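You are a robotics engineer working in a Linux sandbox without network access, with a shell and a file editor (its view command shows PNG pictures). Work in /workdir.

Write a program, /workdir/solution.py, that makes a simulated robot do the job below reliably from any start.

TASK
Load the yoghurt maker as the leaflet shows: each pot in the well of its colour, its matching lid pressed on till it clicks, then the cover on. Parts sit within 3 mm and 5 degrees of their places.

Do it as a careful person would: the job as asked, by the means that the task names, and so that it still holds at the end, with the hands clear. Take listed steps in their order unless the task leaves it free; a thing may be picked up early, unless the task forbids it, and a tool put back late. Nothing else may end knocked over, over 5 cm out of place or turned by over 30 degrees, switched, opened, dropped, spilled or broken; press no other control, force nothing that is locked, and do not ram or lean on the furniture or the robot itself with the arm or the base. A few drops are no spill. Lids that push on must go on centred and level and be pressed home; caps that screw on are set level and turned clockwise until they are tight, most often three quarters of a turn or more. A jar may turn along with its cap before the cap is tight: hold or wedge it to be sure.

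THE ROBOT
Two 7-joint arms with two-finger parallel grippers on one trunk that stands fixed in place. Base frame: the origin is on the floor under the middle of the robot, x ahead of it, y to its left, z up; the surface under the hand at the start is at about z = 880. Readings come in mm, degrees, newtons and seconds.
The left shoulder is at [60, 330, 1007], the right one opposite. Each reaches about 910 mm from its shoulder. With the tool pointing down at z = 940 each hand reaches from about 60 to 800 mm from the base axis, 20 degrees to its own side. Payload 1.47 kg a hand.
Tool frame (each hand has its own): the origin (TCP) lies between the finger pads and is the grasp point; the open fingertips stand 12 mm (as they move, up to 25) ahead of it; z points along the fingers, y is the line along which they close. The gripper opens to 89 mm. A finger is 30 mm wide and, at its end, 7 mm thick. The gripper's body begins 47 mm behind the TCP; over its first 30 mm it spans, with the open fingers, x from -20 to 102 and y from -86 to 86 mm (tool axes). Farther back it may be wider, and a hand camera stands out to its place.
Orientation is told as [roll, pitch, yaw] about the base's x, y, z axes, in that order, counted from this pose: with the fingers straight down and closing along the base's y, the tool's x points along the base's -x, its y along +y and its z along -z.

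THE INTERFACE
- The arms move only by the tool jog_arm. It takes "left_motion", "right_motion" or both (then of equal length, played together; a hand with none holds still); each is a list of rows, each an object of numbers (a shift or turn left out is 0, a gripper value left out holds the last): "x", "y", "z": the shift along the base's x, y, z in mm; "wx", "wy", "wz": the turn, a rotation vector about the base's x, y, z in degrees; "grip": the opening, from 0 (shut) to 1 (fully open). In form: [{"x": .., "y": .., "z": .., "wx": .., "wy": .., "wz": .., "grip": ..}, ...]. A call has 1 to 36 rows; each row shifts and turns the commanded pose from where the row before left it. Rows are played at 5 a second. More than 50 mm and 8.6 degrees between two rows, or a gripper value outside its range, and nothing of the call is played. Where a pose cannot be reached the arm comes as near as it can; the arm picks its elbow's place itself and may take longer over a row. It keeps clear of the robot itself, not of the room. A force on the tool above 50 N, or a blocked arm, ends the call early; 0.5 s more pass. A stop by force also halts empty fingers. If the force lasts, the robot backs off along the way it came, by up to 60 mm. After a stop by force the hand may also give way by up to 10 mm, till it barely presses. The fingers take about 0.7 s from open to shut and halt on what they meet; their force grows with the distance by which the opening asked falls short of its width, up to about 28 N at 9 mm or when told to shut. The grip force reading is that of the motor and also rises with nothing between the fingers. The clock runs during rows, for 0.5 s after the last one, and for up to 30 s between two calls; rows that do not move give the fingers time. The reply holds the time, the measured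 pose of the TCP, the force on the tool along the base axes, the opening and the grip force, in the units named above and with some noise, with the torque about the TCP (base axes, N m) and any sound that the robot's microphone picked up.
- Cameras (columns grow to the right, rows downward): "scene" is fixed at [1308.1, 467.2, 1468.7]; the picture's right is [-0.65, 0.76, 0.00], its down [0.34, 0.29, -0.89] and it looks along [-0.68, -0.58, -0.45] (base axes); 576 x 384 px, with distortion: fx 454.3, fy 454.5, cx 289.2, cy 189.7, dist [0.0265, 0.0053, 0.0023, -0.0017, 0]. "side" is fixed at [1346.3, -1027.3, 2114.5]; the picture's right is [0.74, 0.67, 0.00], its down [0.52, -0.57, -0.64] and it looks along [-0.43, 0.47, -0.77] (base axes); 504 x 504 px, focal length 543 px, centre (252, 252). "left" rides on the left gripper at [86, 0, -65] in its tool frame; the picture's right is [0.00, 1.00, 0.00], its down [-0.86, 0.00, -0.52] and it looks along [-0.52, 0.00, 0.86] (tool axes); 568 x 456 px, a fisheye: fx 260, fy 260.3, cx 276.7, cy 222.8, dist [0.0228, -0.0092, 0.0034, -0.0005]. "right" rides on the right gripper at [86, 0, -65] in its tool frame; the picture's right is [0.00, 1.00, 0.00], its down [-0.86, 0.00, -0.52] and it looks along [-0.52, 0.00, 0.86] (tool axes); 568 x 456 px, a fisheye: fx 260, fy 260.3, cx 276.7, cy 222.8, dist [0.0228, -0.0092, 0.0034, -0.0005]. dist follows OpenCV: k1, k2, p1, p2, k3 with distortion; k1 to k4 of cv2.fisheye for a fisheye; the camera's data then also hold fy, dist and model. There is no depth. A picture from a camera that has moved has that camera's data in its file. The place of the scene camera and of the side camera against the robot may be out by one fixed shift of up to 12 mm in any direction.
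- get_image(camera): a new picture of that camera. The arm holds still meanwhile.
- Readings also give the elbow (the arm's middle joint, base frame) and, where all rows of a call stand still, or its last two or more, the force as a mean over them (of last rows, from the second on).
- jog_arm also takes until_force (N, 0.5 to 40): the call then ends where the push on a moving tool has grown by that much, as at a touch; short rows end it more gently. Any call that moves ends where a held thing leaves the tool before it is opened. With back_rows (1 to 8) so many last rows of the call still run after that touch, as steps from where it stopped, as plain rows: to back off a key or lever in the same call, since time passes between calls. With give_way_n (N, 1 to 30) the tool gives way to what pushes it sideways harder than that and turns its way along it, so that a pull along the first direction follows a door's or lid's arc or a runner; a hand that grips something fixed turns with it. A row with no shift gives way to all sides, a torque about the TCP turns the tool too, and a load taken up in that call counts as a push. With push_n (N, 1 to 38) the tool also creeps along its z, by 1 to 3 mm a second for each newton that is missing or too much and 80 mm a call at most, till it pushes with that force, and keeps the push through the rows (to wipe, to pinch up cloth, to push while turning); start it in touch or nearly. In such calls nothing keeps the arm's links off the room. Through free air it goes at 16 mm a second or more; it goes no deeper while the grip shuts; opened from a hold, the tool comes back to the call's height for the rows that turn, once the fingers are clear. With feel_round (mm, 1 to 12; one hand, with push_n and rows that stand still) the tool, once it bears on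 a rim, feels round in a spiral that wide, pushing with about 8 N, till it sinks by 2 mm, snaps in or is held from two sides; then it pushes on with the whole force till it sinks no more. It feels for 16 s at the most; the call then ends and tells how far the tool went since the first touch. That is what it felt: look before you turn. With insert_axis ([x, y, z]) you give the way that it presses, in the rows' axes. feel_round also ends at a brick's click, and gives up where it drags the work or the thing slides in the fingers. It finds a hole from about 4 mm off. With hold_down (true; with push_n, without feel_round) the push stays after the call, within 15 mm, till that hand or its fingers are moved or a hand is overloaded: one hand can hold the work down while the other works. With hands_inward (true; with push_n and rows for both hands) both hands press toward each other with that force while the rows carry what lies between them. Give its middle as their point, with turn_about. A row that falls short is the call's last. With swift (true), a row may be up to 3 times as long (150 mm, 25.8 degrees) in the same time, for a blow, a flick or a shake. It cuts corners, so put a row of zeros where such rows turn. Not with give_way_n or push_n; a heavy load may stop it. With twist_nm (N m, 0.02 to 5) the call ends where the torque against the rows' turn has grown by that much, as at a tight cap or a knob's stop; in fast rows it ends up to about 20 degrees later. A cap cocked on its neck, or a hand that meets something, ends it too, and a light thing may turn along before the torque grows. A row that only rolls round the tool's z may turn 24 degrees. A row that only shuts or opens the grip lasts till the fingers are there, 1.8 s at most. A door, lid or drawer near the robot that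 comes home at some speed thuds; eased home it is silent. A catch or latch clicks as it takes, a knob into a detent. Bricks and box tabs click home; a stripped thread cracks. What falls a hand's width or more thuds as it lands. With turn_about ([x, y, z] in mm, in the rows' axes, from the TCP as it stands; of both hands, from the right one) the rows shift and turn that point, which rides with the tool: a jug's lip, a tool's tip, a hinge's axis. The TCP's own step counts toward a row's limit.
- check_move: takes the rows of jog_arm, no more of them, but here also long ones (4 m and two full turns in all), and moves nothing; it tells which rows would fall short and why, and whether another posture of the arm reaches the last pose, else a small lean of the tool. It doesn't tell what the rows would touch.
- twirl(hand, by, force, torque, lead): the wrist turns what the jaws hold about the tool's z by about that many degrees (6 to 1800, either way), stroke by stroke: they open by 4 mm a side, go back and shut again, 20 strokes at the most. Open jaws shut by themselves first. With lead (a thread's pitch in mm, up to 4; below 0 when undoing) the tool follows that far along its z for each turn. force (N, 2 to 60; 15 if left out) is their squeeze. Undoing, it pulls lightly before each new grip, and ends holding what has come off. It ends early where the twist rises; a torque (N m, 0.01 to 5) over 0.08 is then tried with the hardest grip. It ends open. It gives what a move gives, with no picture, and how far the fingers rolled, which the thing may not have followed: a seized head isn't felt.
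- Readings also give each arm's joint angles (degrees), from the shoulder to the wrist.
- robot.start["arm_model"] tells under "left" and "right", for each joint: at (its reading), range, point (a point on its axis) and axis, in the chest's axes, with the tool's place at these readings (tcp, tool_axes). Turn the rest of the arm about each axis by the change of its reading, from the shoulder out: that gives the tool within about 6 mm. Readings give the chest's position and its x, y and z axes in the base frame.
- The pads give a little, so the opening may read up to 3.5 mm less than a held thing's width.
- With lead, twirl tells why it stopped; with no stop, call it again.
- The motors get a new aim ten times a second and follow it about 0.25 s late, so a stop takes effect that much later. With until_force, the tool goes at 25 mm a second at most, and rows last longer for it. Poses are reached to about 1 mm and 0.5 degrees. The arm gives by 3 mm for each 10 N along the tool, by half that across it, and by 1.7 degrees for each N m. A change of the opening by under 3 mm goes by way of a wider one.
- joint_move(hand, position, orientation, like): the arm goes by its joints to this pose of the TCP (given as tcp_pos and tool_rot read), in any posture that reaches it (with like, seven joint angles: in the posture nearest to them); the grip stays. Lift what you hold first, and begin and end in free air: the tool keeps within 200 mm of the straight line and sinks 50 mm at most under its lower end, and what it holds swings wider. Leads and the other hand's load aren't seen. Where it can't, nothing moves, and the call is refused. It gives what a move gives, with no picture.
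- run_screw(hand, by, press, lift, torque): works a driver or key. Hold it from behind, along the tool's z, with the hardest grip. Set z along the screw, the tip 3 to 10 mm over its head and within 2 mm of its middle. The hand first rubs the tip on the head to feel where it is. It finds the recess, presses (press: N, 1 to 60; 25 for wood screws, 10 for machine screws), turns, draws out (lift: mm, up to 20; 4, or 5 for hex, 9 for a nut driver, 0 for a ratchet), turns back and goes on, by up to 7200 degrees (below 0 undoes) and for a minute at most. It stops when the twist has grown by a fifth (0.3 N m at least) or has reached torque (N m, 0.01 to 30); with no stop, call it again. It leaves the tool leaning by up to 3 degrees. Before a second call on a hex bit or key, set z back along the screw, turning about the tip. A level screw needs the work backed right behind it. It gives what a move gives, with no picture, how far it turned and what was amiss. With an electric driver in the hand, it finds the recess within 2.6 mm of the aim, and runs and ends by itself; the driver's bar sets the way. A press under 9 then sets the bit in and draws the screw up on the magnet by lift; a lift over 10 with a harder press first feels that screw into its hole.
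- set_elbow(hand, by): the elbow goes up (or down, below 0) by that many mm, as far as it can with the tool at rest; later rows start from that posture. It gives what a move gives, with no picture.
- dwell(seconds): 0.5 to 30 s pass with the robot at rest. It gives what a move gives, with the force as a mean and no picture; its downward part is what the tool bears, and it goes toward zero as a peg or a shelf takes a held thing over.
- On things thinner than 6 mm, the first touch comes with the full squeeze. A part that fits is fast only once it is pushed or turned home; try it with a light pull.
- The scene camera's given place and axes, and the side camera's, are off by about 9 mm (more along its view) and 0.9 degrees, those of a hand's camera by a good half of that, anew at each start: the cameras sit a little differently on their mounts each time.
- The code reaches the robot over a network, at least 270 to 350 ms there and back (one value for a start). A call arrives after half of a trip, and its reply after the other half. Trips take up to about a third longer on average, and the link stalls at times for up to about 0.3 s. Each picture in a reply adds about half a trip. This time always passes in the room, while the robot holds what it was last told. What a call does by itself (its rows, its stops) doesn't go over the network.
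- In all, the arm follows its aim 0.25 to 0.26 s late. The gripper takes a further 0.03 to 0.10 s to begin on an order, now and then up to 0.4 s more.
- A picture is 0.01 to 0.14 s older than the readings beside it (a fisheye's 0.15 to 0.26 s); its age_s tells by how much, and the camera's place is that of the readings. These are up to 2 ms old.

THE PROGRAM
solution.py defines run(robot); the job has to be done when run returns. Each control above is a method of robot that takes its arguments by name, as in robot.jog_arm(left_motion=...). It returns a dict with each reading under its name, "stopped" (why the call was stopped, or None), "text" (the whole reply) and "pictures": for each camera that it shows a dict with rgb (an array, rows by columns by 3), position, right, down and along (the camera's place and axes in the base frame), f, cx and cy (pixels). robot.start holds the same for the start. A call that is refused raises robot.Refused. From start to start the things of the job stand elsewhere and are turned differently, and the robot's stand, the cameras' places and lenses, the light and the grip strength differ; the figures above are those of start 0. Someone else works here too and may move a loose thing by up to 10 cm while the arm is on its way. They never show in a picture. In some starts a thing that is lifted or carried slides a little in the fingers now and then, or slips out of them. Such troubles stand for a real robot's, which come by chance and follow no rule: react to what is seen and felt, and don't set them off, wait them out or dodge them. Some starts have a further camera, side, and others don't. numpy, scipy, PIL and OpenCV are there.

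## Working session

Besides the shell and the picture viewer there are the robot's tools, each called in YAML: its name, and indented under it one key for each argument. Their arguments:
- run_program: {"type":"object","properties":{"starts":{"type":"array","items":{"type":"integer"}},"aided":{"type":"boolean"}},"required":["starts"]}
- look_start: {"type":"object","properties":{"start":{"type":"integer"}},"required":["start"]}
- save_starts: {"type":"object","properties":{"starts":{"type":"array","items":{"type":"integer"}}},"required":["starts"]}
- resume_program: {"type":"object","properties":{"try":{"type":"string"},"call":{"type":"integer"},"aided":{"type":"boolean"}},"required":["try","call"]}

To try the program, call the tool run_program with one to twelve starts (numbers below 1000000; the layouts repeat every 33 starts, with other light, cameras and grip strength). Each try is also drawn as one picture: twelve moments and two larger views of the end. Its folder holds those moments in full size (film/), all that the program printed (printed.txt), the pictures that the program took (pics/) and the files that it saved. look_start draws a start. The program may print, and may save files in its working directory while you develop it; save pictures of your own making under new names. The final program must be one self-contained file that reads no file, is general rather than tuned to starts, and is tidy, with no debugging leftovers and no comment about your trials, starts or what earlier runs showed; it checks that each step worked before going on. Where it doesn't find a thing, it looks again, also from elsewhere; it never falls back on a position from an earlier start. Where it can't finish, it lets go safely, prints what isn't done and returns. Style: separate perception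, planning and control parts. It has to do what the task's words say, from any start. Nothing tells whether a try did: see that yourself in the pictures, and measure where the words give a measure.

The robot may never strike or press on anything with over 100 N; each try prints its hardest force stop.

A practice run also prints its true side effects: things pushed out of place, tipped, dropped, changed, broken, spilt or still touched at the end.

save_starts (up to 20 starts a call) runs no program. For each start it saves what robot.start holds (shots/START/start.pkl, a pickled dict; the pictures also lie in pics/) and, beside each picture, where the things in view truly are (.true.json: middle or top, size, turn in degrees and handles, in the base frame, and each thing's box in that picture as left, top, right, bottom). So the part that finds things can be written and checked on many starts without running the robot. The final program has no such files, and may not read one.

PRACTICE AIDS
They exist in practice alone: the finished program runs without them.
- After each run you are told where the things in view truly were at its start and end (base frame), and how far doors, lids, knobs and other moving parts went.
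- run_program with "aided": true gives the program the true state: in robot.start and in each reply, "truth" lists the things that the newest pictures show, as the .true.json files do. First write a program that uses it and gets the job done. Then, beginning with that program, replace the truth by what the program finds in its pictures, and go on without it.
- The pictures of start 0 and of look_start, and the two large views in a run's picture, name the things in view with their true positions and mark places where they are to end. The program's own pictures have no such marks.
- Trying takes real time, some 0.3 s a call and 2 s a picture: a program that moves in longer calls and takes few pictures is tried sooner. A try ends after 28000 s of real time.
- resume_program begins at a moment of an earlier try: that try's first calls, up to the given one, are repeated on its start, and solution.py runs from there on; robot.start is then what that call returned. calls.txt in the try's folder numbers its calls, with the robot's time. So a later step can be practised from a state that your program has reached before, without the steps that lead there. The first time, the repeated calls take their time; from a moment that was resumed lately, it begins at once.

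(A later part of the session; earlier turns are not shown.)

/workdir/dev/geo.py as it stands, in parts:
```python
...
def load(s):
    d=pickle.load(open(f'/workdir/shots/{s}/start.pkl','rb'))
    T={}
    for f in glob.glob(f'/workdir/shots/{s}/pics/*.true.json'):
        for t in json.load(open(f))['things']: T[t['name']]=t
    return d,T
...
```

```bash
cd /workdir; cat src/p1_see.py
```

```text
# ======================================================================================
# Perception
# ======================================================================================

ALL, NEAR, FAR = 0, 1, -1  # the arc of a circle that shows as an edge, as the camera sees it


class Outline:
    """The circular edges of a thing, as points with outward normals in its own frame."""

    def __init__(self, circles):
        points, normals, arcs = [], [], []
        for x, y, z, radius, arc in circles:
            count = 96 if radius > 60 else 32
            out = heading(np.arange(count) * 360.0 / count)
            points.append(np.array([x, y, z]) + radius * out)
            normals.append(out)
            arcs.append(np.full(count, arc))
        self.points, self.normals = np.concatenate(points), np.concatenate(normals)
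        self.arcs = np.concatenate(arcs)
        self.top = float(self.points[:, 2].max())


def round_outline(*circles):
    return Outline([(0.0, 0.0, z, radius, arc) for z, radius, arc in circles])


def arc_shows(arc, facing):
    """facing: cosine between a wall's normal and the way to the camera."""
    return (arc == ALL) | ((arc == NEAR) & (facing > 0.15)) | ((arc == FAR) & (facing < 0.0))


class View:
    """A picture of a hand's fisheye camera, with the camera's place and the tool's."""

    def __init__(self, picture, tool, gap, mount):
        self.picture, self.tool, self.gap = picture, tool, gap
        self.rgb = np.asarray(picture["rgb"], np.float32)
        self.smooth = cv2.GaussianBlur(self.rgb, (0, 0), 0.7)
        self.focal = np.array([picture["f"], picture.get("fy", picture["f"])], float)
        self.centre = np.array([picture["cx"], picture["cy"]], float)
        self.distortion = np.asarray(picture.get("dist", np.zeros(4)), float)
        u, _, vt = np.linalg.svd(np.array([picture[k] for k in ("right", "down", "along")], float).T)
        self.told = Pose(np.array(picture["position"], float), u @ vt)
        self.camera = self.mounted(mount).camera
        self.open = self._open_pixels()

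    def mounted(self, mount):
        """This view with the camera shifted and turned on its mount."""
        view = copy.copy(self)
        view.camera = self.told * Pose(np.asarray(mount[:3], float), turn(mount[3:]))
        return view

    def project(self, points):
        q = (np.asarray(points, float) - self.camera.pos) @ self.camera.rot
        off_axis = np.maximum(np.hypot(q[..., 0], q[..., 1]), 1e-9)
        angle = np.arctan2(off_axis, q[..., 2])
        a2, k = angle ** 2, self.distortion
        bent = angle * (1 + a2 * (k[0] + a2 * (k[1] + a2 * (k[2] + a2 * k[3]))))
        return q[..., :2] * (bent / off_axis)[..., None] * self.focal + self.centre

    def _open_pixels(self):
        """1 where the picture shows the room, 0 on the gripper and outside the lens."""
        rows, cols = self.rgb.shape[:2]
        v, u = np.mgrid[:rows, :cols]
        mask = (np.hypot(u - self.centre[0], v - self.centre[1]) < 1.08 * self.focal[0]).astype(np.uint8)
        mask[v > self.centre[1] + 0.58 * self.focal[1]] = 0
        tip, inner = fingertip_lead(self.gap), self.gap / 2
        for side in (-1, 1):
            for sections in (((tip + 1, 8), (tip - 45, 20)), ((tip - 45, 30), (-62, 70))):
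                corners = [(x, side * (inner + y), z) for z, thickness in sections
                           for x in (-16, 0, 16) for y in (-0.5, thickness)]
                hull = cv2.convexHull(np.round(self.project(self.tool.apply(corners))).astype(np.int32))
                cv2.fillConvexPoly(mask, hull, 0)
        mask[[0, -1]] = mask[:, [0, -1]] = 0
        return cv2.erode(mask, np.ones((3, 3), np.uint8))

    @staticmethod
    def sample(image, pixels, method=cv2.INTER_LINEAR):
        grid = np.asarray(pixels, np.float32)
        if grid.ndim == 3:
            return cv2.remap(image, grid, None, method)
        return cv2.remap(image, grid[None], None, method)[0]

    def shows(self, points, blockers=()):
        """Which points are in the open part of the picture and behind none of the columns."""
        seen = self.sample(self.open, self.project(points), cv2.INTER_NEAREST) > 0
        rays = self.camera.pos - points
        rise = np.maximum(rays[..., 2], 1e-6)
        for column in blockers:
            offset = np.array([column.x, column.y]) - points[..., :2]
            first = np.maximum((column.bottom - points[..., 2]) / rise, 0.0)
            last = (column.top - points[..., 2]) / rise
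            along = (offset * rays[..., :2]).sum(-1) / np.maximum((rays[..., :2] ** 2).sum(-1), 1e-6)
            miss = np.linalg.norm(offset - rays[..., :2] * np.clip(along, first, last)[..., None], axis=-1)
            seen &= (last <= first) | (miss > column.radius)
        return seen

    def facing(self, points, normals):
        rays = self.camera.pos - points
        return (rays * normals).sum(-1) / np.linalg.norm(rays, axis=-1)

    def colour_at(self, points, blockers=()):
        """Median colour of the points that show, or None."""
        seen = self.shows(points, blockers) if len(points) else np.zeros(0, bool)
        if seen.sum() < 5:
            return None
        return np.median(self.sample(self.smooth, self.project(points[seen])), axis=0)


class Grid:
    """A level raster over a box (x0, x1, y0, y1): x grows along a row, y from row to row."""

    def __init__(self, box, step):
        self.step = step
        self.x = np.arange(box[0], box[1] + step / 2, step, dtype=np.float32)
        self.y = np.arange(box[2], box[3] + step / 2, step, dtype=np.float32)

    def points(self, z):
        x, y = np.meshgrid(self.x, self.y)
        return np.stack([x, y, np.full_like(x, z)], -1)


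def box_round(point, reach):
    return point[0] - reach, point[0] + reach, point[1] - reach, point[1] + reach


class EdgeMap:
    """A view laid flat on a level plane, as the strength of its edges in each direction."""

    DIRECTIONS = 16

    def __init__(self, view, box, z, step=2.0):
        self.view, self.z, self.grid = view, z, Grid(box, step)
        points = self.grid.points(z)
        pixels = view.project(points)
        flat = view.sample(view.smooth, pixels)
        rays = view.camera.pos - points
        steep = rays[..., 2] > 0.42 * np.linalg.norm(rays, axis=-1)
        self.open = (view.sample(view.open, pixels, cv2.INTER_NEAREST) * steep).astype(np.float32)
        flat = cv2.GaussianBlur(flat, (0, 0), 0.7)
        gx, gy = (cv2.Sobel(flat, cv2.CV_32F, *order, scale=1 / 8) for order in ((1, 0), (0, 1)))
        xx, xy, yy = (gx * gx).sum(-1), (gx * gy).sum(-1), (gy * gy).sum(-1)
        self.strength = []
        for c, s, _ in heading(np.arange(self.DIRECTIONS) * 180.0 / self.DIRECTIONS).tolist():
            across = np.sqrt(np.maximum(c * c * xx + 2 * c * s * xy + s * s * yy, 0))
            along = np.sqrt(np.maximum(s * s * xx - 2 * c * s * xy + c * c * yy, 0))
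            self.strength.append(self.open * np.maximum(across - 1.5 * along, 0) / (across + 6.0))

    def match(self, outline, grid, z, yaw=0.0):
        """For an upright outline at each place of the grid: edge evidence, and the share that shows."""
        eye, size = self.view.camera.pos, (len(grid.x), len(grid.y))
        spin = turn(UP * yaw)
        evidence, shown, expected = (np.zeros(size[::-1], np.float32) for _ in range(3))
        for point, normal, arc in zip(outline.points @ spin.T, outline.normals @ spin.T, outline.arcs):
            drop = eye[2] - z - point[2]
            dx, dy = (eye[0] - point[0] - grid.x)[None, :], (eye[1] - point[1] - grid.y)[:, None]
            facing = (dx * normal[0] + dy * normal[1]) / np.sqrt(dx * dx + dy * dy + drop * drop)
            due = arc_shows(arc, facing).astype(np.float32)
            scale = (eye[2] - self.z) / drop
            origin = eye[:2] + (np.array([grid.x[0], grid.y[0]]) + point[:2] - eye[:2]) * scale
            shift = (origin - [self.grid.x[0], self.grid.y[0]]) / self.grid.step
            zoom = scale * grid.step / self.grid.step
            warp = np.array([[zoom, 0, shift[0]], [0, zoom, shift[1]]])
            direction = int(round(bearing(normal) / 180.0 * self.DIRECTIONS)) % self.DIRECTIONS
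            flags = cv2.INTER_LINEAR | cv2.WARP_INVERSE_MAP
            evidence += due * cv2.warpAffine(self.strength[direction], warp, size, flags=flags)
            shown += due * cv2.warpAffine(self.open, warp, size, flags=flags)
            expected += due
        return evidence / np.maximum(shown, 0.6 * expected + 1e-6), shown / np.maximum(expected, 1)


def match_all(maps, outline, grid, z, yaw=0.0):
    """Mean edge evidence over the maps that show the outline."""
    total = weight = 0.0
    for edge_map in maps:
        evidence, share = edge_map.match(outline, grid, z, yaw)
        counts = np.clip((share - 0.3) / 0.5, 0, 1)
        total, weight = total + evidence * counts, weight + counts
    return total / np.maximum(weight, min(len(maps), 1.5))


def peaks(score, grid, count, spacing):
    """The highest local maxima of a score, as (score, x, y)."""
    size = 2 * int(spacing / grid.step) + 1
    rows, cols = np.nonzero((score == ndimage.maximum_filter(score, size)) & (score > 0))
    found = [(float(score[r, c]), float(grid.x[c]), float(grid.y[r])) for r, c in zip(rows, cols)]
    return sorted(found, reverse=True)[:count]


@dataclass
class Edges:
    """Edge pixels found near an outline in one view."""
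    points: np.ndarray
    pixels: np.ndarray
    normals: np.ndarray
    sought: int

    def misses(self, view, pose):
        return ((view.project(pose.apply(self.points)) - self.pixels) * self.normals).sum(-1)


def find_edges(view, outline, pose, window, blockers=()):
    """Look for the strongest edge across each point of an outline, within a window in pixels."""
    points, normals = pose.apply(outline.points), outline.normals @ pose.rot.T
    used = arc_shows(outline.arcs, view.facing(points, normals)) & view.shows(points, blockers)
    if not used.any():
        return Edges(np.zeros((0, 3)), np.zeros((0, 2)), np.zeros((0, 2)), 0)
    points, normals = points[used], normals[used]
    pixels = view.project(points)
    along = view.project(points + 0.1 * np.cross(pose.axis, normals)) - pixels
    along /= np.linalg.norm(along, axis=1, keepdims=True)
    across = along[:, ::-1] * [1, -1]
    steps = np.arange(-window - 2, window + 2.01, 0.5)
    line = pixels[:, None] + across[:, None] * steps[:, None]
    left, middle, right = (view.sample(view.smooth, line + k * along[:, None]) for k in (-1, 0, 1))
    slope = ndimage.gaussian_filter1d((left + middle + right) / 3, 1.2, axis=1, order=1) * 2
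    strength = np.linalg.norm(slope, axis=-1)
    askew = np.linalg.norm(right - left, axis=-1) / 2
    peak = np.zeros(strength.shape, bool)
    peak[:, 3:-3] = ((strength[:, 3:-3] >= strength[:, 2:-4]) & (strength[:, 3:-3] > strength[:, 4:-2]))
    peak &= (strength > 1.5) & (strength > 1.7 * askew)
    best = np.argmax(peak * np.sqrt(strength) * np.exp(-0.5 * (steps / window) ** 2), axis=1)
    rows = np.nonzero(peak[np.arange(len(best)), best])[0]
    before, at, after = (strength[rows, best[rows] + k] for k in (-1, 0, 1))
    offset = steps[best[rows]] + 0.25 * (before - after) / (before - 2 * at + after)
    return Edges(outline.points[used][rows], pixels[rows] + across[rows] * offset[:, None],
                 across[rows], int(used.sum()))


def fit_outline(outline, model, spread, windows, blockers=(), start=None):
    """Fit parameters so that an outline lies on the pictures' edges.

    model(parameters) gives a list of (view, pose); spread is how far each parameter is
    expected to stray from zero. Returns the parameters and the share of the outline that
    has an edge on it.
    """
    spread = np.asarray(spread, float)
    values = np.zeros(len(spread)) if start is None else np.asarray(start, float)
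    for window in windows:
        found = [find_edges(view, outline, pose, window, blockers) for view, pose in model(values)]
        for _ in range(3):
            def misses(v):
                return np.concatenate([e.misses(*placed) for e, placed in zip(found, model(v))])
            miss = misses(values)
            slopes = np.stack([(misses(values + 0.01 * unit) - miss) / 0.01 for unit in np.eye(len(values))], 1)
            weighted = slopes.T / (1 + (miss / (0.35 * window)) ** 2) ** 2
            values = values - np.linalg.solve(weighted @ slopes + np.diag(spread ** -2.0),
                                              weighted @ miss + values / spread ** 2)
    hits = sought = 0
    for view, pose in model(values):
        edges = find_edges(view, outline, pose, 2.0, blockers)
        hits, sought = hits + int((np.abs(edges.misses(view, pose)) < 1.2).sum()), sought + edges.sought
    return values, hits / max(sought, 30)


# ---- the maker

RIM = [(0.0, 0.0, RIM_HEIGHT, MAKER_RADIUS, FAR), (0.0, 0.0, RIM_HEIGHT, RIM_INNER_RADIUS, NEAR),
       (0.0, 0.0, DECK_HEIGHT, RIM_INNER_RADIUS, FAR)]
WELL_OFFSETS = WELL_CIRCLE * heading(np.arange(6) * 60.0)
RINGS = [(x, y, DECK_HEIGHT, RING_RADIUS, ALL) for x, y, _ in WELL_OFFSETS]
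RIM_OUTLINE, RINGS_OUTLINE = Outline(RIM), Outline(RINGS)
MAKER_OUTLINE = Outline(RIM + RINGS)


def moved_on_bench(pose, dx, dy, spin, dz=0.0):
    return Pose(pose.pos + [dx, dy, dz], turn(UP * spin) @ pose.rot)


def search_maker(views, box, bench):
    """The place where a rim with six rings in it shows best; its yaw is told within a sixth of a turn."""
    wide = (box[0] - 130, box[1] + 130, box[2] - 130, box[3] + 130)
    maps = [EdgeMap(view, wide, bench + DECK_HEIGHT) for view in views]
    grid, options = Grid(box, 3.0), []
    for _, x, y in peaks(match_all(maps, RIM_OUTLINE, grid, bench), grid, 4, 30):
        near = Grid(box_round((x, y), 12), 2.0)
        for yaw in np.arange(0.0, 60.0, 3.0):
            options += [(*peak, yaw) for peak in peaks(match_all(maps, RINGS_OUTLINE, near, bench, yaw), near, 1, 30)]
    if not options:
        return None
    _, x, y, yaw = max(options)
    return Pose(np.array([x, y, bench]), turn(UP * yaw))


def fit_maker(views, guess, blockers=(), height_spread=0.5):
    def model(v):
        return [(view, moved_on_bench(guess, *v)) for view in views]
    values, quality = fit_outline(MAKER_OUTLINE, model, (10, 10, 5, height_spread), (5, 3, 2, 1.5), blockers)
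    return moved_on_bench(guess, *values), quality
```

```bash
cd /workdir; cat dev/lib.py; echo ------; cat dev/base.py; echo ------; cat solution.py | head -150
```

```text
import sys, glob, json, pickle, numpy as np, cv2, types
sys.path.insert(0,'/workdir/dev')
src=''.join(open(f).read() for f in sorted(glob.glob('/workdir/src/p*.py')))
open('/workdir/dev/built.py','w').write(src)
import built as S
from geo import load, loadpic
from scipy.spatial.transform import Rotation as Rot
np.set_printoptions(precision=2,suppress=True,linewidth=200)
def toolpose(d,h): return S.Pose(np.array(d[h+'_tcp_pos']),Rot.from_euler('xyz',d[h+'_tool_rot'],degrees=True).as_matrix()@S.FINGERS_DOWN)
def startview(d,h,m=np.zeros(6)): return S.View(d['pictures'][h],toolpose(d,h),d[h+'_finger_gap'],m)
def draw(view,items,z=2,mask=True):
    im=view.rgb.copy()
    if mask: im[view.open==0]=im[view.open==0]*.6+[0,0,90]
    im=cv2.resize(im.astype(np.uint8)[:,:,::-1],None,fx=z,fy=z,interpolation=cv2.INTER_CUBIC)
    for o,p,*c in items:
        P=p.apply(o.points); ok=S.arc_shows(o.arcs,view.facing(P,o.normals@p.rot.T))
        for q in view.project(P[ok]): cv2.circle(im,tuple(np.round((q*z+(z-1)/2)*16).astype(int)),16,c[0] if c else (255,0,255),-1,16,4)
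    return im
def tile(ims,cols,out='/workdir/v/a.png'):
    ims=list(ims)
    while len(ims)%cols: ims.append(np.zeros_like(ims[0]))
    cv2.imwrite(out,np.vstack([np.hstack(ims[i:i+cols]) for i in range(0,len(ims),cols)]))
STARTS=sorted(int(p.split('/')[-1]) for p in glob.glob('/workdir/shots/*'))
------
import numpy as np, time
from scipy.spatial.transform import Rotation as Rot
R0=np.diag([-1.,1,-1])
def rot(r,p,y): return Rot.from_euler('xyz',[r,p,y],degrees=True).as_matrix()@R0
def tip(gap): return 12-42.04+np.sqrt(55**2-(35.465-(88.9-gap)/2)**2)
class H:
    def __init__(s,robot):
        s.r=robot; s.last=robot.start; s.cmd={h:s.pose(h) for h in ('left','right')}; s.t0=time.time(); s.T={}
    def pose(s,h): return np.array(s.last[h+'_tcp_pos']),rot(*s.last[h+'_tool_rot'])
    def rows(s,h,p,R,step=45,ang=8,grip=None):
        p0,Ra=s.cmd[h]; d=np.array(p)-p0; w=Rot.from_matrix(R@Ra.T).as_rotvec(degrees=True)
        n=int(max(1,np.ceil(np.linalg.norm(d)/step),np.ceil(np.linalg.norm(w)/ang)))
        row=dict(zip(['x','y','z','wx','wy','wz'],map(float,np.r_[d,w]/n)))
        if grip is not None: row['grip']=grip
        return [row]*n
    def jog(s,h,rows,**k):
        s.last=s.r.jog_arm(**{h+'_motion':rows},**k); L=s.last
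        p,R=s.cmd[h]
        for r in rows:
            p=p+[r.get(a,0) for a in 'xyz']; R=Rot.from_rotvec([r.get('w'+a,0) for a in 'xyz'],degrees=True).as_matrix()@R
        s.cmd[h]=s.pose(h) if L['stopped'] or 'push_n' in k or 'out of reach' in L['text'] else (p,R)
        print(round(time.time()-s.t0),round(L['clock'],1),h[0],np.round(s.cmd[h][0],1),L[h+'_tcp_pos'],L[h+'_tool_rot'],'F',L[h+'_wrist_force'],'T',L[h+'_ft_torque'],'gap',L[h+'_finger_gap'],L[h+'_gripper_force'],k, [l for l in L['text'].split('\n') if not l.startswith(('left_','right_','chest','clock','left joints','right joints','stops so'))],[a for a in L if not a.startswith(('left','right','chest','clock','text','stopped','truth','pictures'))])
        return L
    def go(s,h,p,rpy,step=45,grip=None,**k):
        R=rot(*rpy) if len(np.shape(rpy))==1 else rpy
        return s.jog(h,s.rows(h,p,R,step,grip=grip),**k)
    def pic(s,c):
        L=s.r.get_image(camera=c); print(round(time.time()-s.t0),'pic',c)
        for t in L.get('truth',[]): s.T[t['name']]=t
        return L['pictures'][c]
    def where(s,n):
        t=s.T[n]; print('   ',n,t['centre'],t['tilt'],t['foot_top_z']); return np.array(t['centre'])
------
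import numpy as np, time
from scipy.spatial.transform import Rotation as Rot
R0=np.diag([-1.,1,-1])
def rot(r,p,y): return Rot.from_euler('xyz',[r,p,y],degrees=True).as_matrix()@R0
def tip(gap): return 12-42.04+np.sqrt(55**2-(35.465-(88.9-gap)/2)**2)
class H:
    def __init__(s,robot):
        s.r=robot; s.last=robot.start; s.cmd={h:s.pose(h) for h in ('left','right')}; s.t0=time.time(); s.T={}
    def pose(s,h): return np.array(s.last[h+'_tcp_pos']),rot(*s.last[h+'_tool_rot'])
    def rows(s,h,p,R,step=45,ang=8,grip=None):
        p0,Ra=s.cmd[h]; d=np.array(p)-p0; w=Rot.from_matrix(R@Ra.T).as_rotvec(degrees=True)
        n=int(max(1,np.ceil(np.linalg.norm(d)/step),np.ceil(np.linalg.norm(w)/ang)))
        row=dict(zip(['x','y','z','wx','wy','wz'],map(float,np.r_[d,w]/n)))
        if grip is not None: row['grip']=grip
        return [row]*n
    def jog(s,h,rows,**k):
        s.last=s.r.jog_arm(**{h+'_motion':rows},**k); L=s.last
        p,R=s.cmd[h]
        for r in rows:
            p=p+[r.get(a,0) for a in 'xyz']; R=Rot.from_rotvec([r.get('w'+a,0) for a in 'xyz'],degrees=True).as_matrix()@R
        s.cmd[h]=s.pose(h) if L['stopped'] or 'push_n' in k or 'out of reach' in L['text'] else (p,R)
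        print(round(time.time()-s.t0),round(L['clock'],1),h[0],np.round(s.cmd[h][0],1),L[h+'_tcp_pos'],L[h+'_tool_rot'],'F',L[h+'_wrist_force'],'T',L[h+'_ft_torque'],'gap',L[h+'_finger_gap'],L[h+'_gripper_force'],k, [l for l in L['text'].split('\n') if not l.startswith(('left_','right_','chest','clock','left joints','right joints','stops so'))],[a for a in L if not a.startswith(('left','right','chest','clock','text','stopped','truth','pictures'))])
        return L
    def go(s,h,p,rpy,step=45,grip=None,**k):
        R=rot(*rpy) if len(np.shape(rpy))==1 else rpy
        return s.jog(h,s.rows(h,p,R,step,grip=grip),**k)
    def pic(s,c):
        L=s.r.get_image(camera=c); print(round(time.time()-s.t0),'pic',c)
        for t in L.get('truth',[]): s.T[t['name']]=t
        return L['pictures'][c]
    def where(s,n):
        t=s.T[n]; print('   ',n,t['centre'],t['tilt'],t['foot_top_z']); return np.array(t['centre'])
def run(robot):
    h=H(robot); r='right'
    h.go(r,(397,-25,1000),(0,0,0),grip=.8); h.pic(r); p=h.where('pistachio yoghurt pot')
    h.go(r,(*p[:2],980),(0,0,0)); h.pic(r); p=h.where('pistachio yoghurt pot')
    h.go(r,(*p[:2],980),(0,0,0))
    h.go(r,(*p[:2],880+34+tip(56)),(0,0,0),step=15)
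    h.jog(r,[dict(grip=0.)]); h.pic(r); h.where('pistachio yoghurt pot')
    h.go(r,(*p[:2],1005),(0,0,0),step=20); h.jog(r,[dict(z=0)]*3); h.pic(r); h.where('pistachio yoghurt pot')
    a=np.radians(87.55); W=np.array([606+72*np.cos(a),-183.35+72*np.sin(a)])
    h.go(r,(*W,1005),(0,0,-2.45),step=30); h.pic(r); h.where('pistachio yoghurt pot')
    h.go(r,(*W,986),(0,0,-2.45))
    h.go(r,(*W,966),(0,0,-2.45),step=3,until_force=4); h.pic(r); h.where('pistachio yoghurt pot')
    for ax in 'xy':
        for sg in (1,-1):
            h.jog(r,[{ax:sg*.5}]*12,until_force=2); h.jog(r,[dict(z=0)]*3)
            h.go(r,(*W,966),(0,0,-2.45))
    h.go(r,(*W,950),(0,0,-2.45),step=2,until_force=4)
    h.jog(r,[dict(grip=.75)])
    h.go(r,(*W,1020),(0,0,-2.45),step=30); h.pic(r); h.where('pistachio yoghurt pot'); h.where('yoghurt maker')
    h.go(r,(523,3,1020),(0,0,0)); h.go(r,(523,3,945),(0,0,0)); h.pic(r); p=h.where('red pot lid')
    h.go(r,(*p[:2],889+3+tip(58)),(0,0,0),step=15)
    h.jog(r,[dict(grip=0.)]); h.pic(r)
    h.go(r,(*p[:2],1020),(0,0,0),step=30)
    h.go(r,(*W,1020),(0,0,-2.45),step=30); h.pic(r); h.where('red pot lid')
    h.go(r,(*W,1005),(0,0,-2.45)); h.pic(r)
    h.go(r,(*W,975),(0,0,-2.45),step=2,until_force=3); h.jog(r,[dict(z=0)]*3); h.pic(r); h.where('red pot lid')
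    for i in range(10):
        L=h.jog(r,[dict(z=-1.)]*2+[dict(z=0)]*2)
        if L['right_wrist_force'][2]>30 or L['right_wrist_force'][2]<-30 or 'click' in L['text']: break
    h.pic(r); h.where('red pot lid')
    h.jog(r,[dict(z=2.)]*3+[dict(z=0)]*2)
    h.jog(r,[dict(grip=.75)])
    h.go(r,(*W,1030),(0,0,-2.45),step=30); h.pic(r); h.where('red pot lid'); h.where('pistachio yoghurt pot')
    h.go(r,(591,-444,1040),(0,0,0),grip=.7); h.pic(r); p=h.where('yoghurt maker cover')
    h.go(r,(*p[:2],880+72+4+tip(32)),(0,0,0),step=15)
    h.jog(r,[dict(grip=0.)]); h.pic(r)
    h.go(r,(*p[:2],1100),(0,0,0),step=20); h.jog(r,[dict(z=0)]*3); h.pic(r); h.where('yoghurt maker cover')
    h.go(r,(606,-183.35,1100),(0,0,0),step=25); h.pic(r); h.where('yoghurt maker cover')
    h.go(r,(606,-183.35,1010),(0,0,0),step=4,until_force=4); h.jog(r,[dict(z=0)]*3); h.pic(r); h.where('yoghurt maker cover')
    h.jog(r,[dict(grip=.75)])
    h.go(r,(606,-183.35,1100),(0,0,0),step=25); h.pic(r); h.where('yoghurt maker cover')
```

View /workdir/start0/pics/000_scene.png

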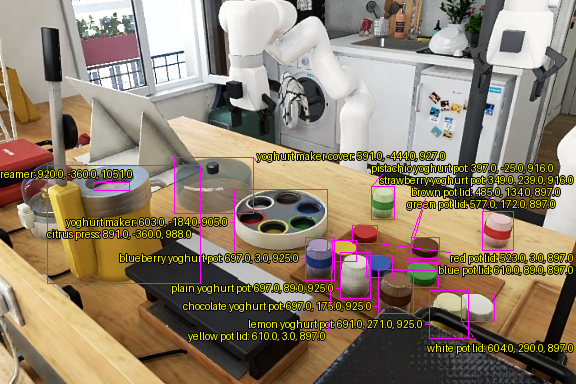

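```bash
cd /workdir; cat dev/geo.py; python3 - <<'E'
import sys; sys.path.insert(0,'dev')
from lib import *
d,T=load(0)
print([k for k in d]); 
for n,t in T.items(): print(n,{k:v for k,v in t.items() if k not in('name',)})
for s in range(33):
    d,T=load(s); print(s,d['left_tcp_pos'],d['left_tool_rot'],d['right_tcp_pos'],d['right_tool_rot'], list(d['pictures']))
E
```

```text
import numpy as np, cv2, pickle, json, glob
from scipy.spatial.transform import Rotation as Rot
class Cam:
    def __init__(s,p):
        s.rgb=p.get('rgb'); s.pos=np.array(p['position'],float)
        R=np.array([p['right'],p['down'],p['along']],float).T
        u,_,vt=np.linalg.svd(R); s.R=u@vt
        s.f=np.array([p['f'],p.get('fy',p['f'])]); s.c=np.array([p['cx'],p['cy']])
        s.model=p.get('model'); s.dist=np.array(p.get('dist',[0]*5),float)
    def project(s,P):
        q=(np.asarray(P,float)-s.pos)@s.R
        if s.model=='fisheye':
            r=np.hypot(q[...,0],q[...,1]); t=np.arctan2(r,q[...,2]); k=s.dist; t2=t*t
            d=t*(1+t2*(k[0]+t2*(k[1]+t2*(k[2]+t2*k[3]))))
            return q[...,:2]*(d/np.maximum(r,1e-9))[...,None]*s.f+s.c
        x=q[...,0]/q[...,2]; y=q[...,1]/q[...,2]; r2=x*x+y*y; k=s.dist
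        g=1+r2*(k[0]+r2*(k[1]+r2*k[4]))
        return np.stack([x*g+2*k[2]*x*y+k[3]*(r2+2*x*x), y*g+k[2]*(r2+2*y*y)+2*k[3]*x*y],-1)*s.f+s.c
    def ray(s,uv):
        n=(np.asarray(uv,float)-s.c)/s.f
        if s.model=='fisheye':
            d=np.linalg.norm(n,axis=-1); t=d.copy(); k=s.dist
            for _ in range(10):
                t2=t*t; t=d/(1+t2*(k[0]+t2*(k[1]+t2*(k[2]+t2*k[3]))))
            q=np.concatenate([n*(np.sin(t)/np.maximum(d,1e-9))[...,None],np.cos(t)[...,None]],-1)
        else:
            x,y=n[...,0].copy(),n[...,1].copy(); k=s.dist
            for _ in range(10):
                r2=x*x+y*y; g=1+r2*(k[0]+r2*(k[1]+r2*k[4]))
                x,y=(n[...,0]-2*k[2]*x*y-k[3]*(r2+2*x*x))/g,(n[...,1]-k[2]*(r2+2*y*y)-2*k[3]*x*y)/g
            q=np.stack([x,y,np.ones_like(x)],-1); q/=np.linalg.norm(q,axis=-1,keepdims=True)
        return q@s.R.T
    def hit(s,uv,z):
        r=s.ray(uv); return s.pos+r*((z-s.pos[2])/r[...,2])[...,None]
def load(s):
    d=pickle.load(open(f'/workdir/shots/{s}/start.pkl','rb'))
    T={}
    for f in glob.glob(f'/workdir/shots/{s}/pics/*.true.json'):
        for t in json.load(open(f))['things']: T[t['name']]=t
    return d,T
def loadpic(path):
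    p=json.load(open(path[:-4]+'.json')); p['rgb']=cv2.imread(path)[:,:,::-1].copy(); return p
def ortho(cam,z,x0,x1,y0,y1,res=1.0):
    xs=np.arange(x1,x0,-res); ys=np.arange(y1,y0,-res)
    X,Y=np.meshgrid(xs,ys,indexing='ij')
    uv=cam.project(np.stack([X,Y,np.full_like(X,z)],-1)).astype(np.float32)
    return cv2.remap(cam.rgb,uv[...,0],uv[...,1],cv2.INTER_CUBIC)
import copy
def corr(c,m):
    k=copy.copy(c); k.pos=c.pos+c.R@np.array(m[:3]); k.R=c.R@Rot.from_rotvec(m[3:6],degrees=True).as_matrix(); return k
def planeview(cam,o,ex,ey,w,h,res):
    u,v=np.meshgrid(np.arange(-w,w,res),np.arange(h[1],h[0],-res))
    uv=cam.project(np.array(o)+u[...,None]*np.array(ex)+v[...,None]*np.array(ey)).astype(np.float32)
    return cv2.remap(cam.rgb,uv[...,0],uv[...,1],cv2.INTER_CUBIC)
['stopped', 'text', 'clock', 'left_tcp_pos', 'left_tool_rot', 'left_wrist_force', 'left_ft_torque', 'left_finger_gap', 'left_gripper_force', 'left_joint angles', 'left_elbow', 'right_tcp_pos', 'right_tool_rot', 'right_wrist_force', 'right_ft_torque', 'right_finger_gap', 'right_gripper_force', 'right_joint angles', 'right_elbow', 'chest position', 'chest axes', 'pictures', 'arm_model']
yoghurt maker {'centre': [603.0, -184.0, 905.0], 'size': [224.0, 230.0, 50.0], 'yaw': -92.0, 'tilt': 0, 'foot_top_z': [880.0, 930.0], 'box': [66, 222, 159, 313]}
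plain yoghurt pot {'centre': [697.0, 89.0, 925.0], 'size': [56.0, 56.0, 72.0], 'yaw': -92.0, 'tilt': 0, 'foot_top_z': [889.0, 961.0], 'box': [212, 292, 242, 330]}
strawberry yoghurt pot {'centre': [349.0, 239.0, 916.0], 'size': [56.0, 56.0, 72.0], 'yaw': -144.0, 'tilt': 0, 'foot_top_z': [880.0, 952.0], 'box': [285, 125, 327, 172]}
lemon yoghurt pot {'centre': [691.0, 271.0, 925.0], 'size': [56.0, 56.0, 72.0], 'yaw': -78.0, 'tilt': 0, 'foot_top_z': [889.0, 961.0], 'box': [296, 291, 325, 329]}
pistachio yoghurt pot {'centre': [397.0, -25.0, 916.0], 'size': [56.0, 56.0, 72.0], 'yaw': -14.0, 'tilt': 0, 'foot_top_z': [880.0, 952.0], 'box': [121, 158, 167, 205]}
blueberry yoghurt pot {'centre': [697.0, 3.0, 925.0], 'size': [56.0, 56.0, 72.0], 'yaw': -83.0, 'tilt': 0, 'foot_top_z': [889.0, 961.0], 'box': [182, 289, 207, 328]}
chocolate yoghurt pot {'centre': [697.0, 175.0, 925.0], 'size': [56.0, 56.0, 72.0], 'yaw': -101.0, 'tilt': 0, 'foot_top_z': [889.0, 961.0], 'box': [252, 293, 279, 331]}
yoghurt maker cover {'centre': [591.0, -444.0, 927.0], 'size': [212.0, 212.0, 94.0], 'yaw': -84.0, 'tilt': 0, 'foot_top_z': [880.0, 974.0], 'box': [4, 218, 75, 301]}
white pot lid {'centre': [604.0, 290.0, 897.0], 'size': [58.0, 58.0, 16.0], 'yaw': -33.0, 'tilt': 0, 'foot_top_z': [889.0, 905.0], 'box': [307, 257, 337, 283]}
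red pot lid {'centre': [523.0, 3.0, 897.0], 'size': [58.0, 58.0, 16.0], 'yaw': 90.0, 'tilt': 0, 'foot_top_z': [889.0, 905.0], 'box': [160, 223, 192, 252]}
yellow pot lid {'centre': [610.0, 3.0, 897.0], 'size': [58.0, 58.0, 16.0], 'yaw': 90.0, 'tilt': 0, 'foot_top_z': [889.0, 905.0], 'box': [171, 258, 199, 284]}
green pot lid {'centre': [577.0, 172.0, 897.0], 'size': [58.0, 58.0, 16.0], 'yaw': 22.0, 'tilt': 0, 'foot_top_z': [889.0, 905.0], 'box': [249, 247, 278, 275]}
blue pot lid {'centre': [610.0, 89.0, 897.0], 'size': [58.0, 58.0, 16.0], 'yaw': 90.0, 'tilt': 0, 'foot_top_z': [889.0, 905.0], 'box': [209, 259, 238, 285]}
brown pot lid {'centre': [485.0, 134.0, 897.0], 'size': [58.0, 58.0, 16.0], 'yaw': -135.0, 'tilt': 0, 'foot_top_z': [889.0, 905.0], 'box': [224, 204, 258, 236]}
reamer {'centre': [920.0, -360.0, 1051.0], 'moves': 'turns', 'axis': [0.0, 0.0, 1.0], 'pivot': [920.0, -360.0, 1050.0], 'now': 0.0, 'shut_open': [0.0, 90.0]}
citrus press {'centre': [891.0, -360.0, 988.0], 'size': [156.0, 282.0, 216.0], 'yaw': -90.0, 'tilt': 0, 'foot_top_z': [880.0, 1096.0], 'box': [47, 289, 140, 399]}
0 [337.1, 199.2, 1225.9] [0.0, 0.0, 0.0] [549.7, -330.3, 1096.2] [0.0, -0.1, -0.1] ['scene', 'right', 'left', 'side']
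1 [360.4, 594.1, 1202.7] [-0.1, -0.1, 0.0] [366.9, -136.7, 1237.6] [0.0, 0.0, 0.0] ['scene', 'right', 'left', 'side']
2 [366.9, 136.7, 1228.9] [0.0, 0.0, 0.0] [355.9, -163.5, 1230.4] [0.0, -0.1, 0.0] ['scene', 'right', 'left', 'side']
3 [409.9, 524.5, 1209.5] [0.0, 0.0, 0.0] [307.6, -242.7, 1238.4] [0.0, 0.0, 0.1] ['scene', 'right', 'left', 'side']
4 [337.4, 198.9, 1206.8] [0.0, 0.0, 0.0] [363.9, -144.1, 1227.8] [0.0, 0.0, 0.0] ['scene', 'right', 'left', 'side']
5 [342.4, 190.4, 1236.2] [0.0, 0.0, 0.0] [359.8, -154.3, 1177.3] [0.0, 0.0, 0.0] ['scene', 'right', 'left', 'side']
6 [357.8, 159.5, 1146.9] [0.0, 0.0, 0.0] [365.8, -139.8, 1199.0] [0.0, 0.0, 0.0] ['scene', 'right', 'left', 'side']
7 [344.0, 186.7, 1221.0] [0.0, 0.0, 0.0] [377.8, -103.8, 1160.2] [0.0, 0.0, 0.0] ['scene', 'right', 'left', 'side']
8 [376.5, 107.2, 1142.8] [0.0, 0.0, 0.0] [338.0, -197.8, 1226.8] [0.0, 0.0, 0.0] ['scene', 'right', 'left', 'side']
9 [359.4, 155.6, 1177.6] [0.0, 0.0, 0.1] [352.1, -170.5, 1212.8] [0.0, 0.0, 0.0] ['scene', 'right', 'left', 'side']
10 [349.5, 176.4, 1192.8] [0.0, 0.0, 0.0] [363.6, -144.7, 1224.0] [0.0, 0.0, 0.0] ['scene', 'right', 'left', 'side']
11 [377.9, 102.2, 1138.1] [0.0, 0.0, 0.1] [357.7, -159.0, 1157.7] [0.0, 0.0, 0.0] ['scene', 'right', 'left', 'side']
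12 [355.0, 165.2, 1219.0] [0.0, 0.0, 0.0] [373.1, -118.5, 1172.2] [0.0, 0.0, 0.0] ['scene', 'right', 'left', 'side']
13 [351.3, 172.8, 1162.6] [0.0, 0.0, 0.0] [363.9, -145.0, 1207.2] [0.0, 0.0, 0.0] ['scene', 'right', 'left', 'side']
14 [371.5, 124.0, 1176.2] [0.0, 0.0, 0.0] [350.5, -174.8, 1138.9] [0.0, 0.0, 0.0] ['scene', 'right', 'left', 'side']
15 [372.7, 120.4, 1174.9] [0.0, 0.0, 0.0] [364.4, -143.4, 1202.3] [0.0, 0.0, 0.0] ['scene', 'right', 'left', 'side']
16 [368.7, 132.2, 1229.3] [0.0, 0.0, 0.0] [327.9, -214.2, 1149.8] [0.0, 0.0, 0.0] ['scene', 'right', 'left', 'side']
17 [377.1, 105.7, 1163.5] [0.0, 0.0, 0.0] [350.7, -174.1, 1157.0] [0.0, 0.0, 0.0] ['scene', 'right', 'left', 'side']
18 [364.2, 143.9, 1210.1] [0.0, 0.0, 0.0] [367.1, -136.9, 1180.3] [-0.1, -0.1, 0.0] ['scene', 'right', 'left', 'side']
19 [384.4, 74.9, 1220.4] [0.0, 0.0, 0.0] [316.1, -231.2, 1142.5] [0.0, 0.0, 0.0] ['scene', 'right', 'left', 'side']
20 [352.5, 170.3, 1227.6] [0.0, 0.0, 0.0] [361.8, -149.8, 1180.7] [0.0, 0.0, 0.0] ['scene', 'right', 'left', 'side']
21 [353.0, 169.5, 1134.7] [0.0, 0.0, 0.0] [371.3, -123.8, 1188.0] [0.0, 0.0, 0.0] ['scene', 'right', 'left', 'side']
22 [370.2, 128.3, 1199.6] [0.0, 0.0, 0.0] [359.5, -154.9, 1132.2] [0.0, 0.0, 0.0] ['scene', 'right', 'left', 'side']
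23 [321.9, 223.1, 1220.6] [0.0, 0.0, 0.0] [380.5, -93.2, 1141.6] [0.0, 0.0, 0.0] ['scene', 'right', 'left', 'side']
24 [366.7, 137.4, 1196.2] [0.0, 0.0, 0.0] [366.8, -137.0, 1201.7] [0.0, 0.0, 0.0] ['scene', 'right', 'left', 'side']
25 [345.0, 185.3, 1218.7] [0.0, 0.0, 0.0] [362.9, -147.3, 1139.5] [0.0, 0.0, 0.0] ['scene', 'right', 'left', 'side']
26 [368.0, 133.9, 1151.0] [-0.1, -0.1, 0.0] [360.4, -152.9, 1232.4] [0.0, 0.0, 0.0] ['scene', 'right', 'left', 'side']
27 [347.6, 180.7, 1132.4] [0.0, 0.0, 0.0] [371.4, -124.0, 1227.7] [0.0, 0.0, 0.0] ['scene', 'right', 'left', 'side']
28 [375.2, 112.2, 1184.0] [0.0, 0.0, 0.0] [350.6, -174.6, 1181.5] [0.0, 0.0, 0.0] ['scene', 'right', 'left', 'side']
29 [373.3, 117.6, 1236.7] [0.0, 0.0, 0.0] [339.8, -194.9, 1208.9] [0.0, 0.0, 0.0] ['scene', 'right', 'left', 'side']
30 [383.6, 77.5, 1160.3] [0.1, -0.1, 0.1] [332.6, -207.0, 1197.8] [0.0, 0.0, 0.0] ['scene', 'right', 'left', 'side']
31 [380.5, 90.7, 1195.1] [0.1, -0.1, 0.1] [355.7, -163.8, 1232.0] [0.0, 0.0, 0.1] ['scene', 'right', 'left', 'side']
32 [353.4, 168.7, 1182.8] [0.0, 0.0, 0.0] [342.8, -189.2, 1151.2] [0.0, 0.0, 0.0] ['scene', 'right', 'left', 'side']
```

```bash
cd /workdir; cat dev/mont.py; ls runs/005_start0/pics | grep png | tr '\n' ' '; python3 dev/mont.py 3 1 runs/005_start0/pics/004_right.png runs/005_start0/pics/013_right.png runs/005_start0/pics/043_right.png runs/005_start0/pics/050_right.png runs/005_start0/pics/077_right.png runs/005_start0/pics/087_right.png
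```

```text
import sys,cv2,numpy as np,os
def mont(files,out,cols=3,z=1.0):
    ims=[]
    for f in files:
        im=cv2.imread(f); im=cv2.resize(im,None,fx=z,fy=z,interpolation=cv2.INTER_CUBIC)
        cv2.putText(im,os.path.basename(f),(3,15),0,0.5,(0,0,255),2); ims.append(im)
    h=max(i.shape[0] for i in ims); w=max(i.shape[1] for i in ims)
    ims=[cv2.copyMakeBorder(i,0,h-i.shape[0],0,w-i.shape[1],0) for i in ims]
    while len(ims)%cols: ims.append(np.zeros_like(ims[0]))
    cv2.imwrite(out,np.vstack([np.hstack(ims[i:i+cols]) for i in range(0,len(ims),cols)]))
if __name__=='__main__':
    mont(sys.argv[3:],'/workdir/v/m.png',int(sys.argv[1]),float(sys.argv[2]))
000_left.png 000_right.png 000_scene.png 000_side.png 002_right.png 004_right.png 009_right.png 013_right.png 015_right.png 019_right.png 039_right.png 043_right.png 046_right.png 050_right.png 052_right.png 056_right.png 070_right.png 075_right.png 077_right.png 081_right.png 084_right.png 087_right.png 091_right.png 094_right.png 
```

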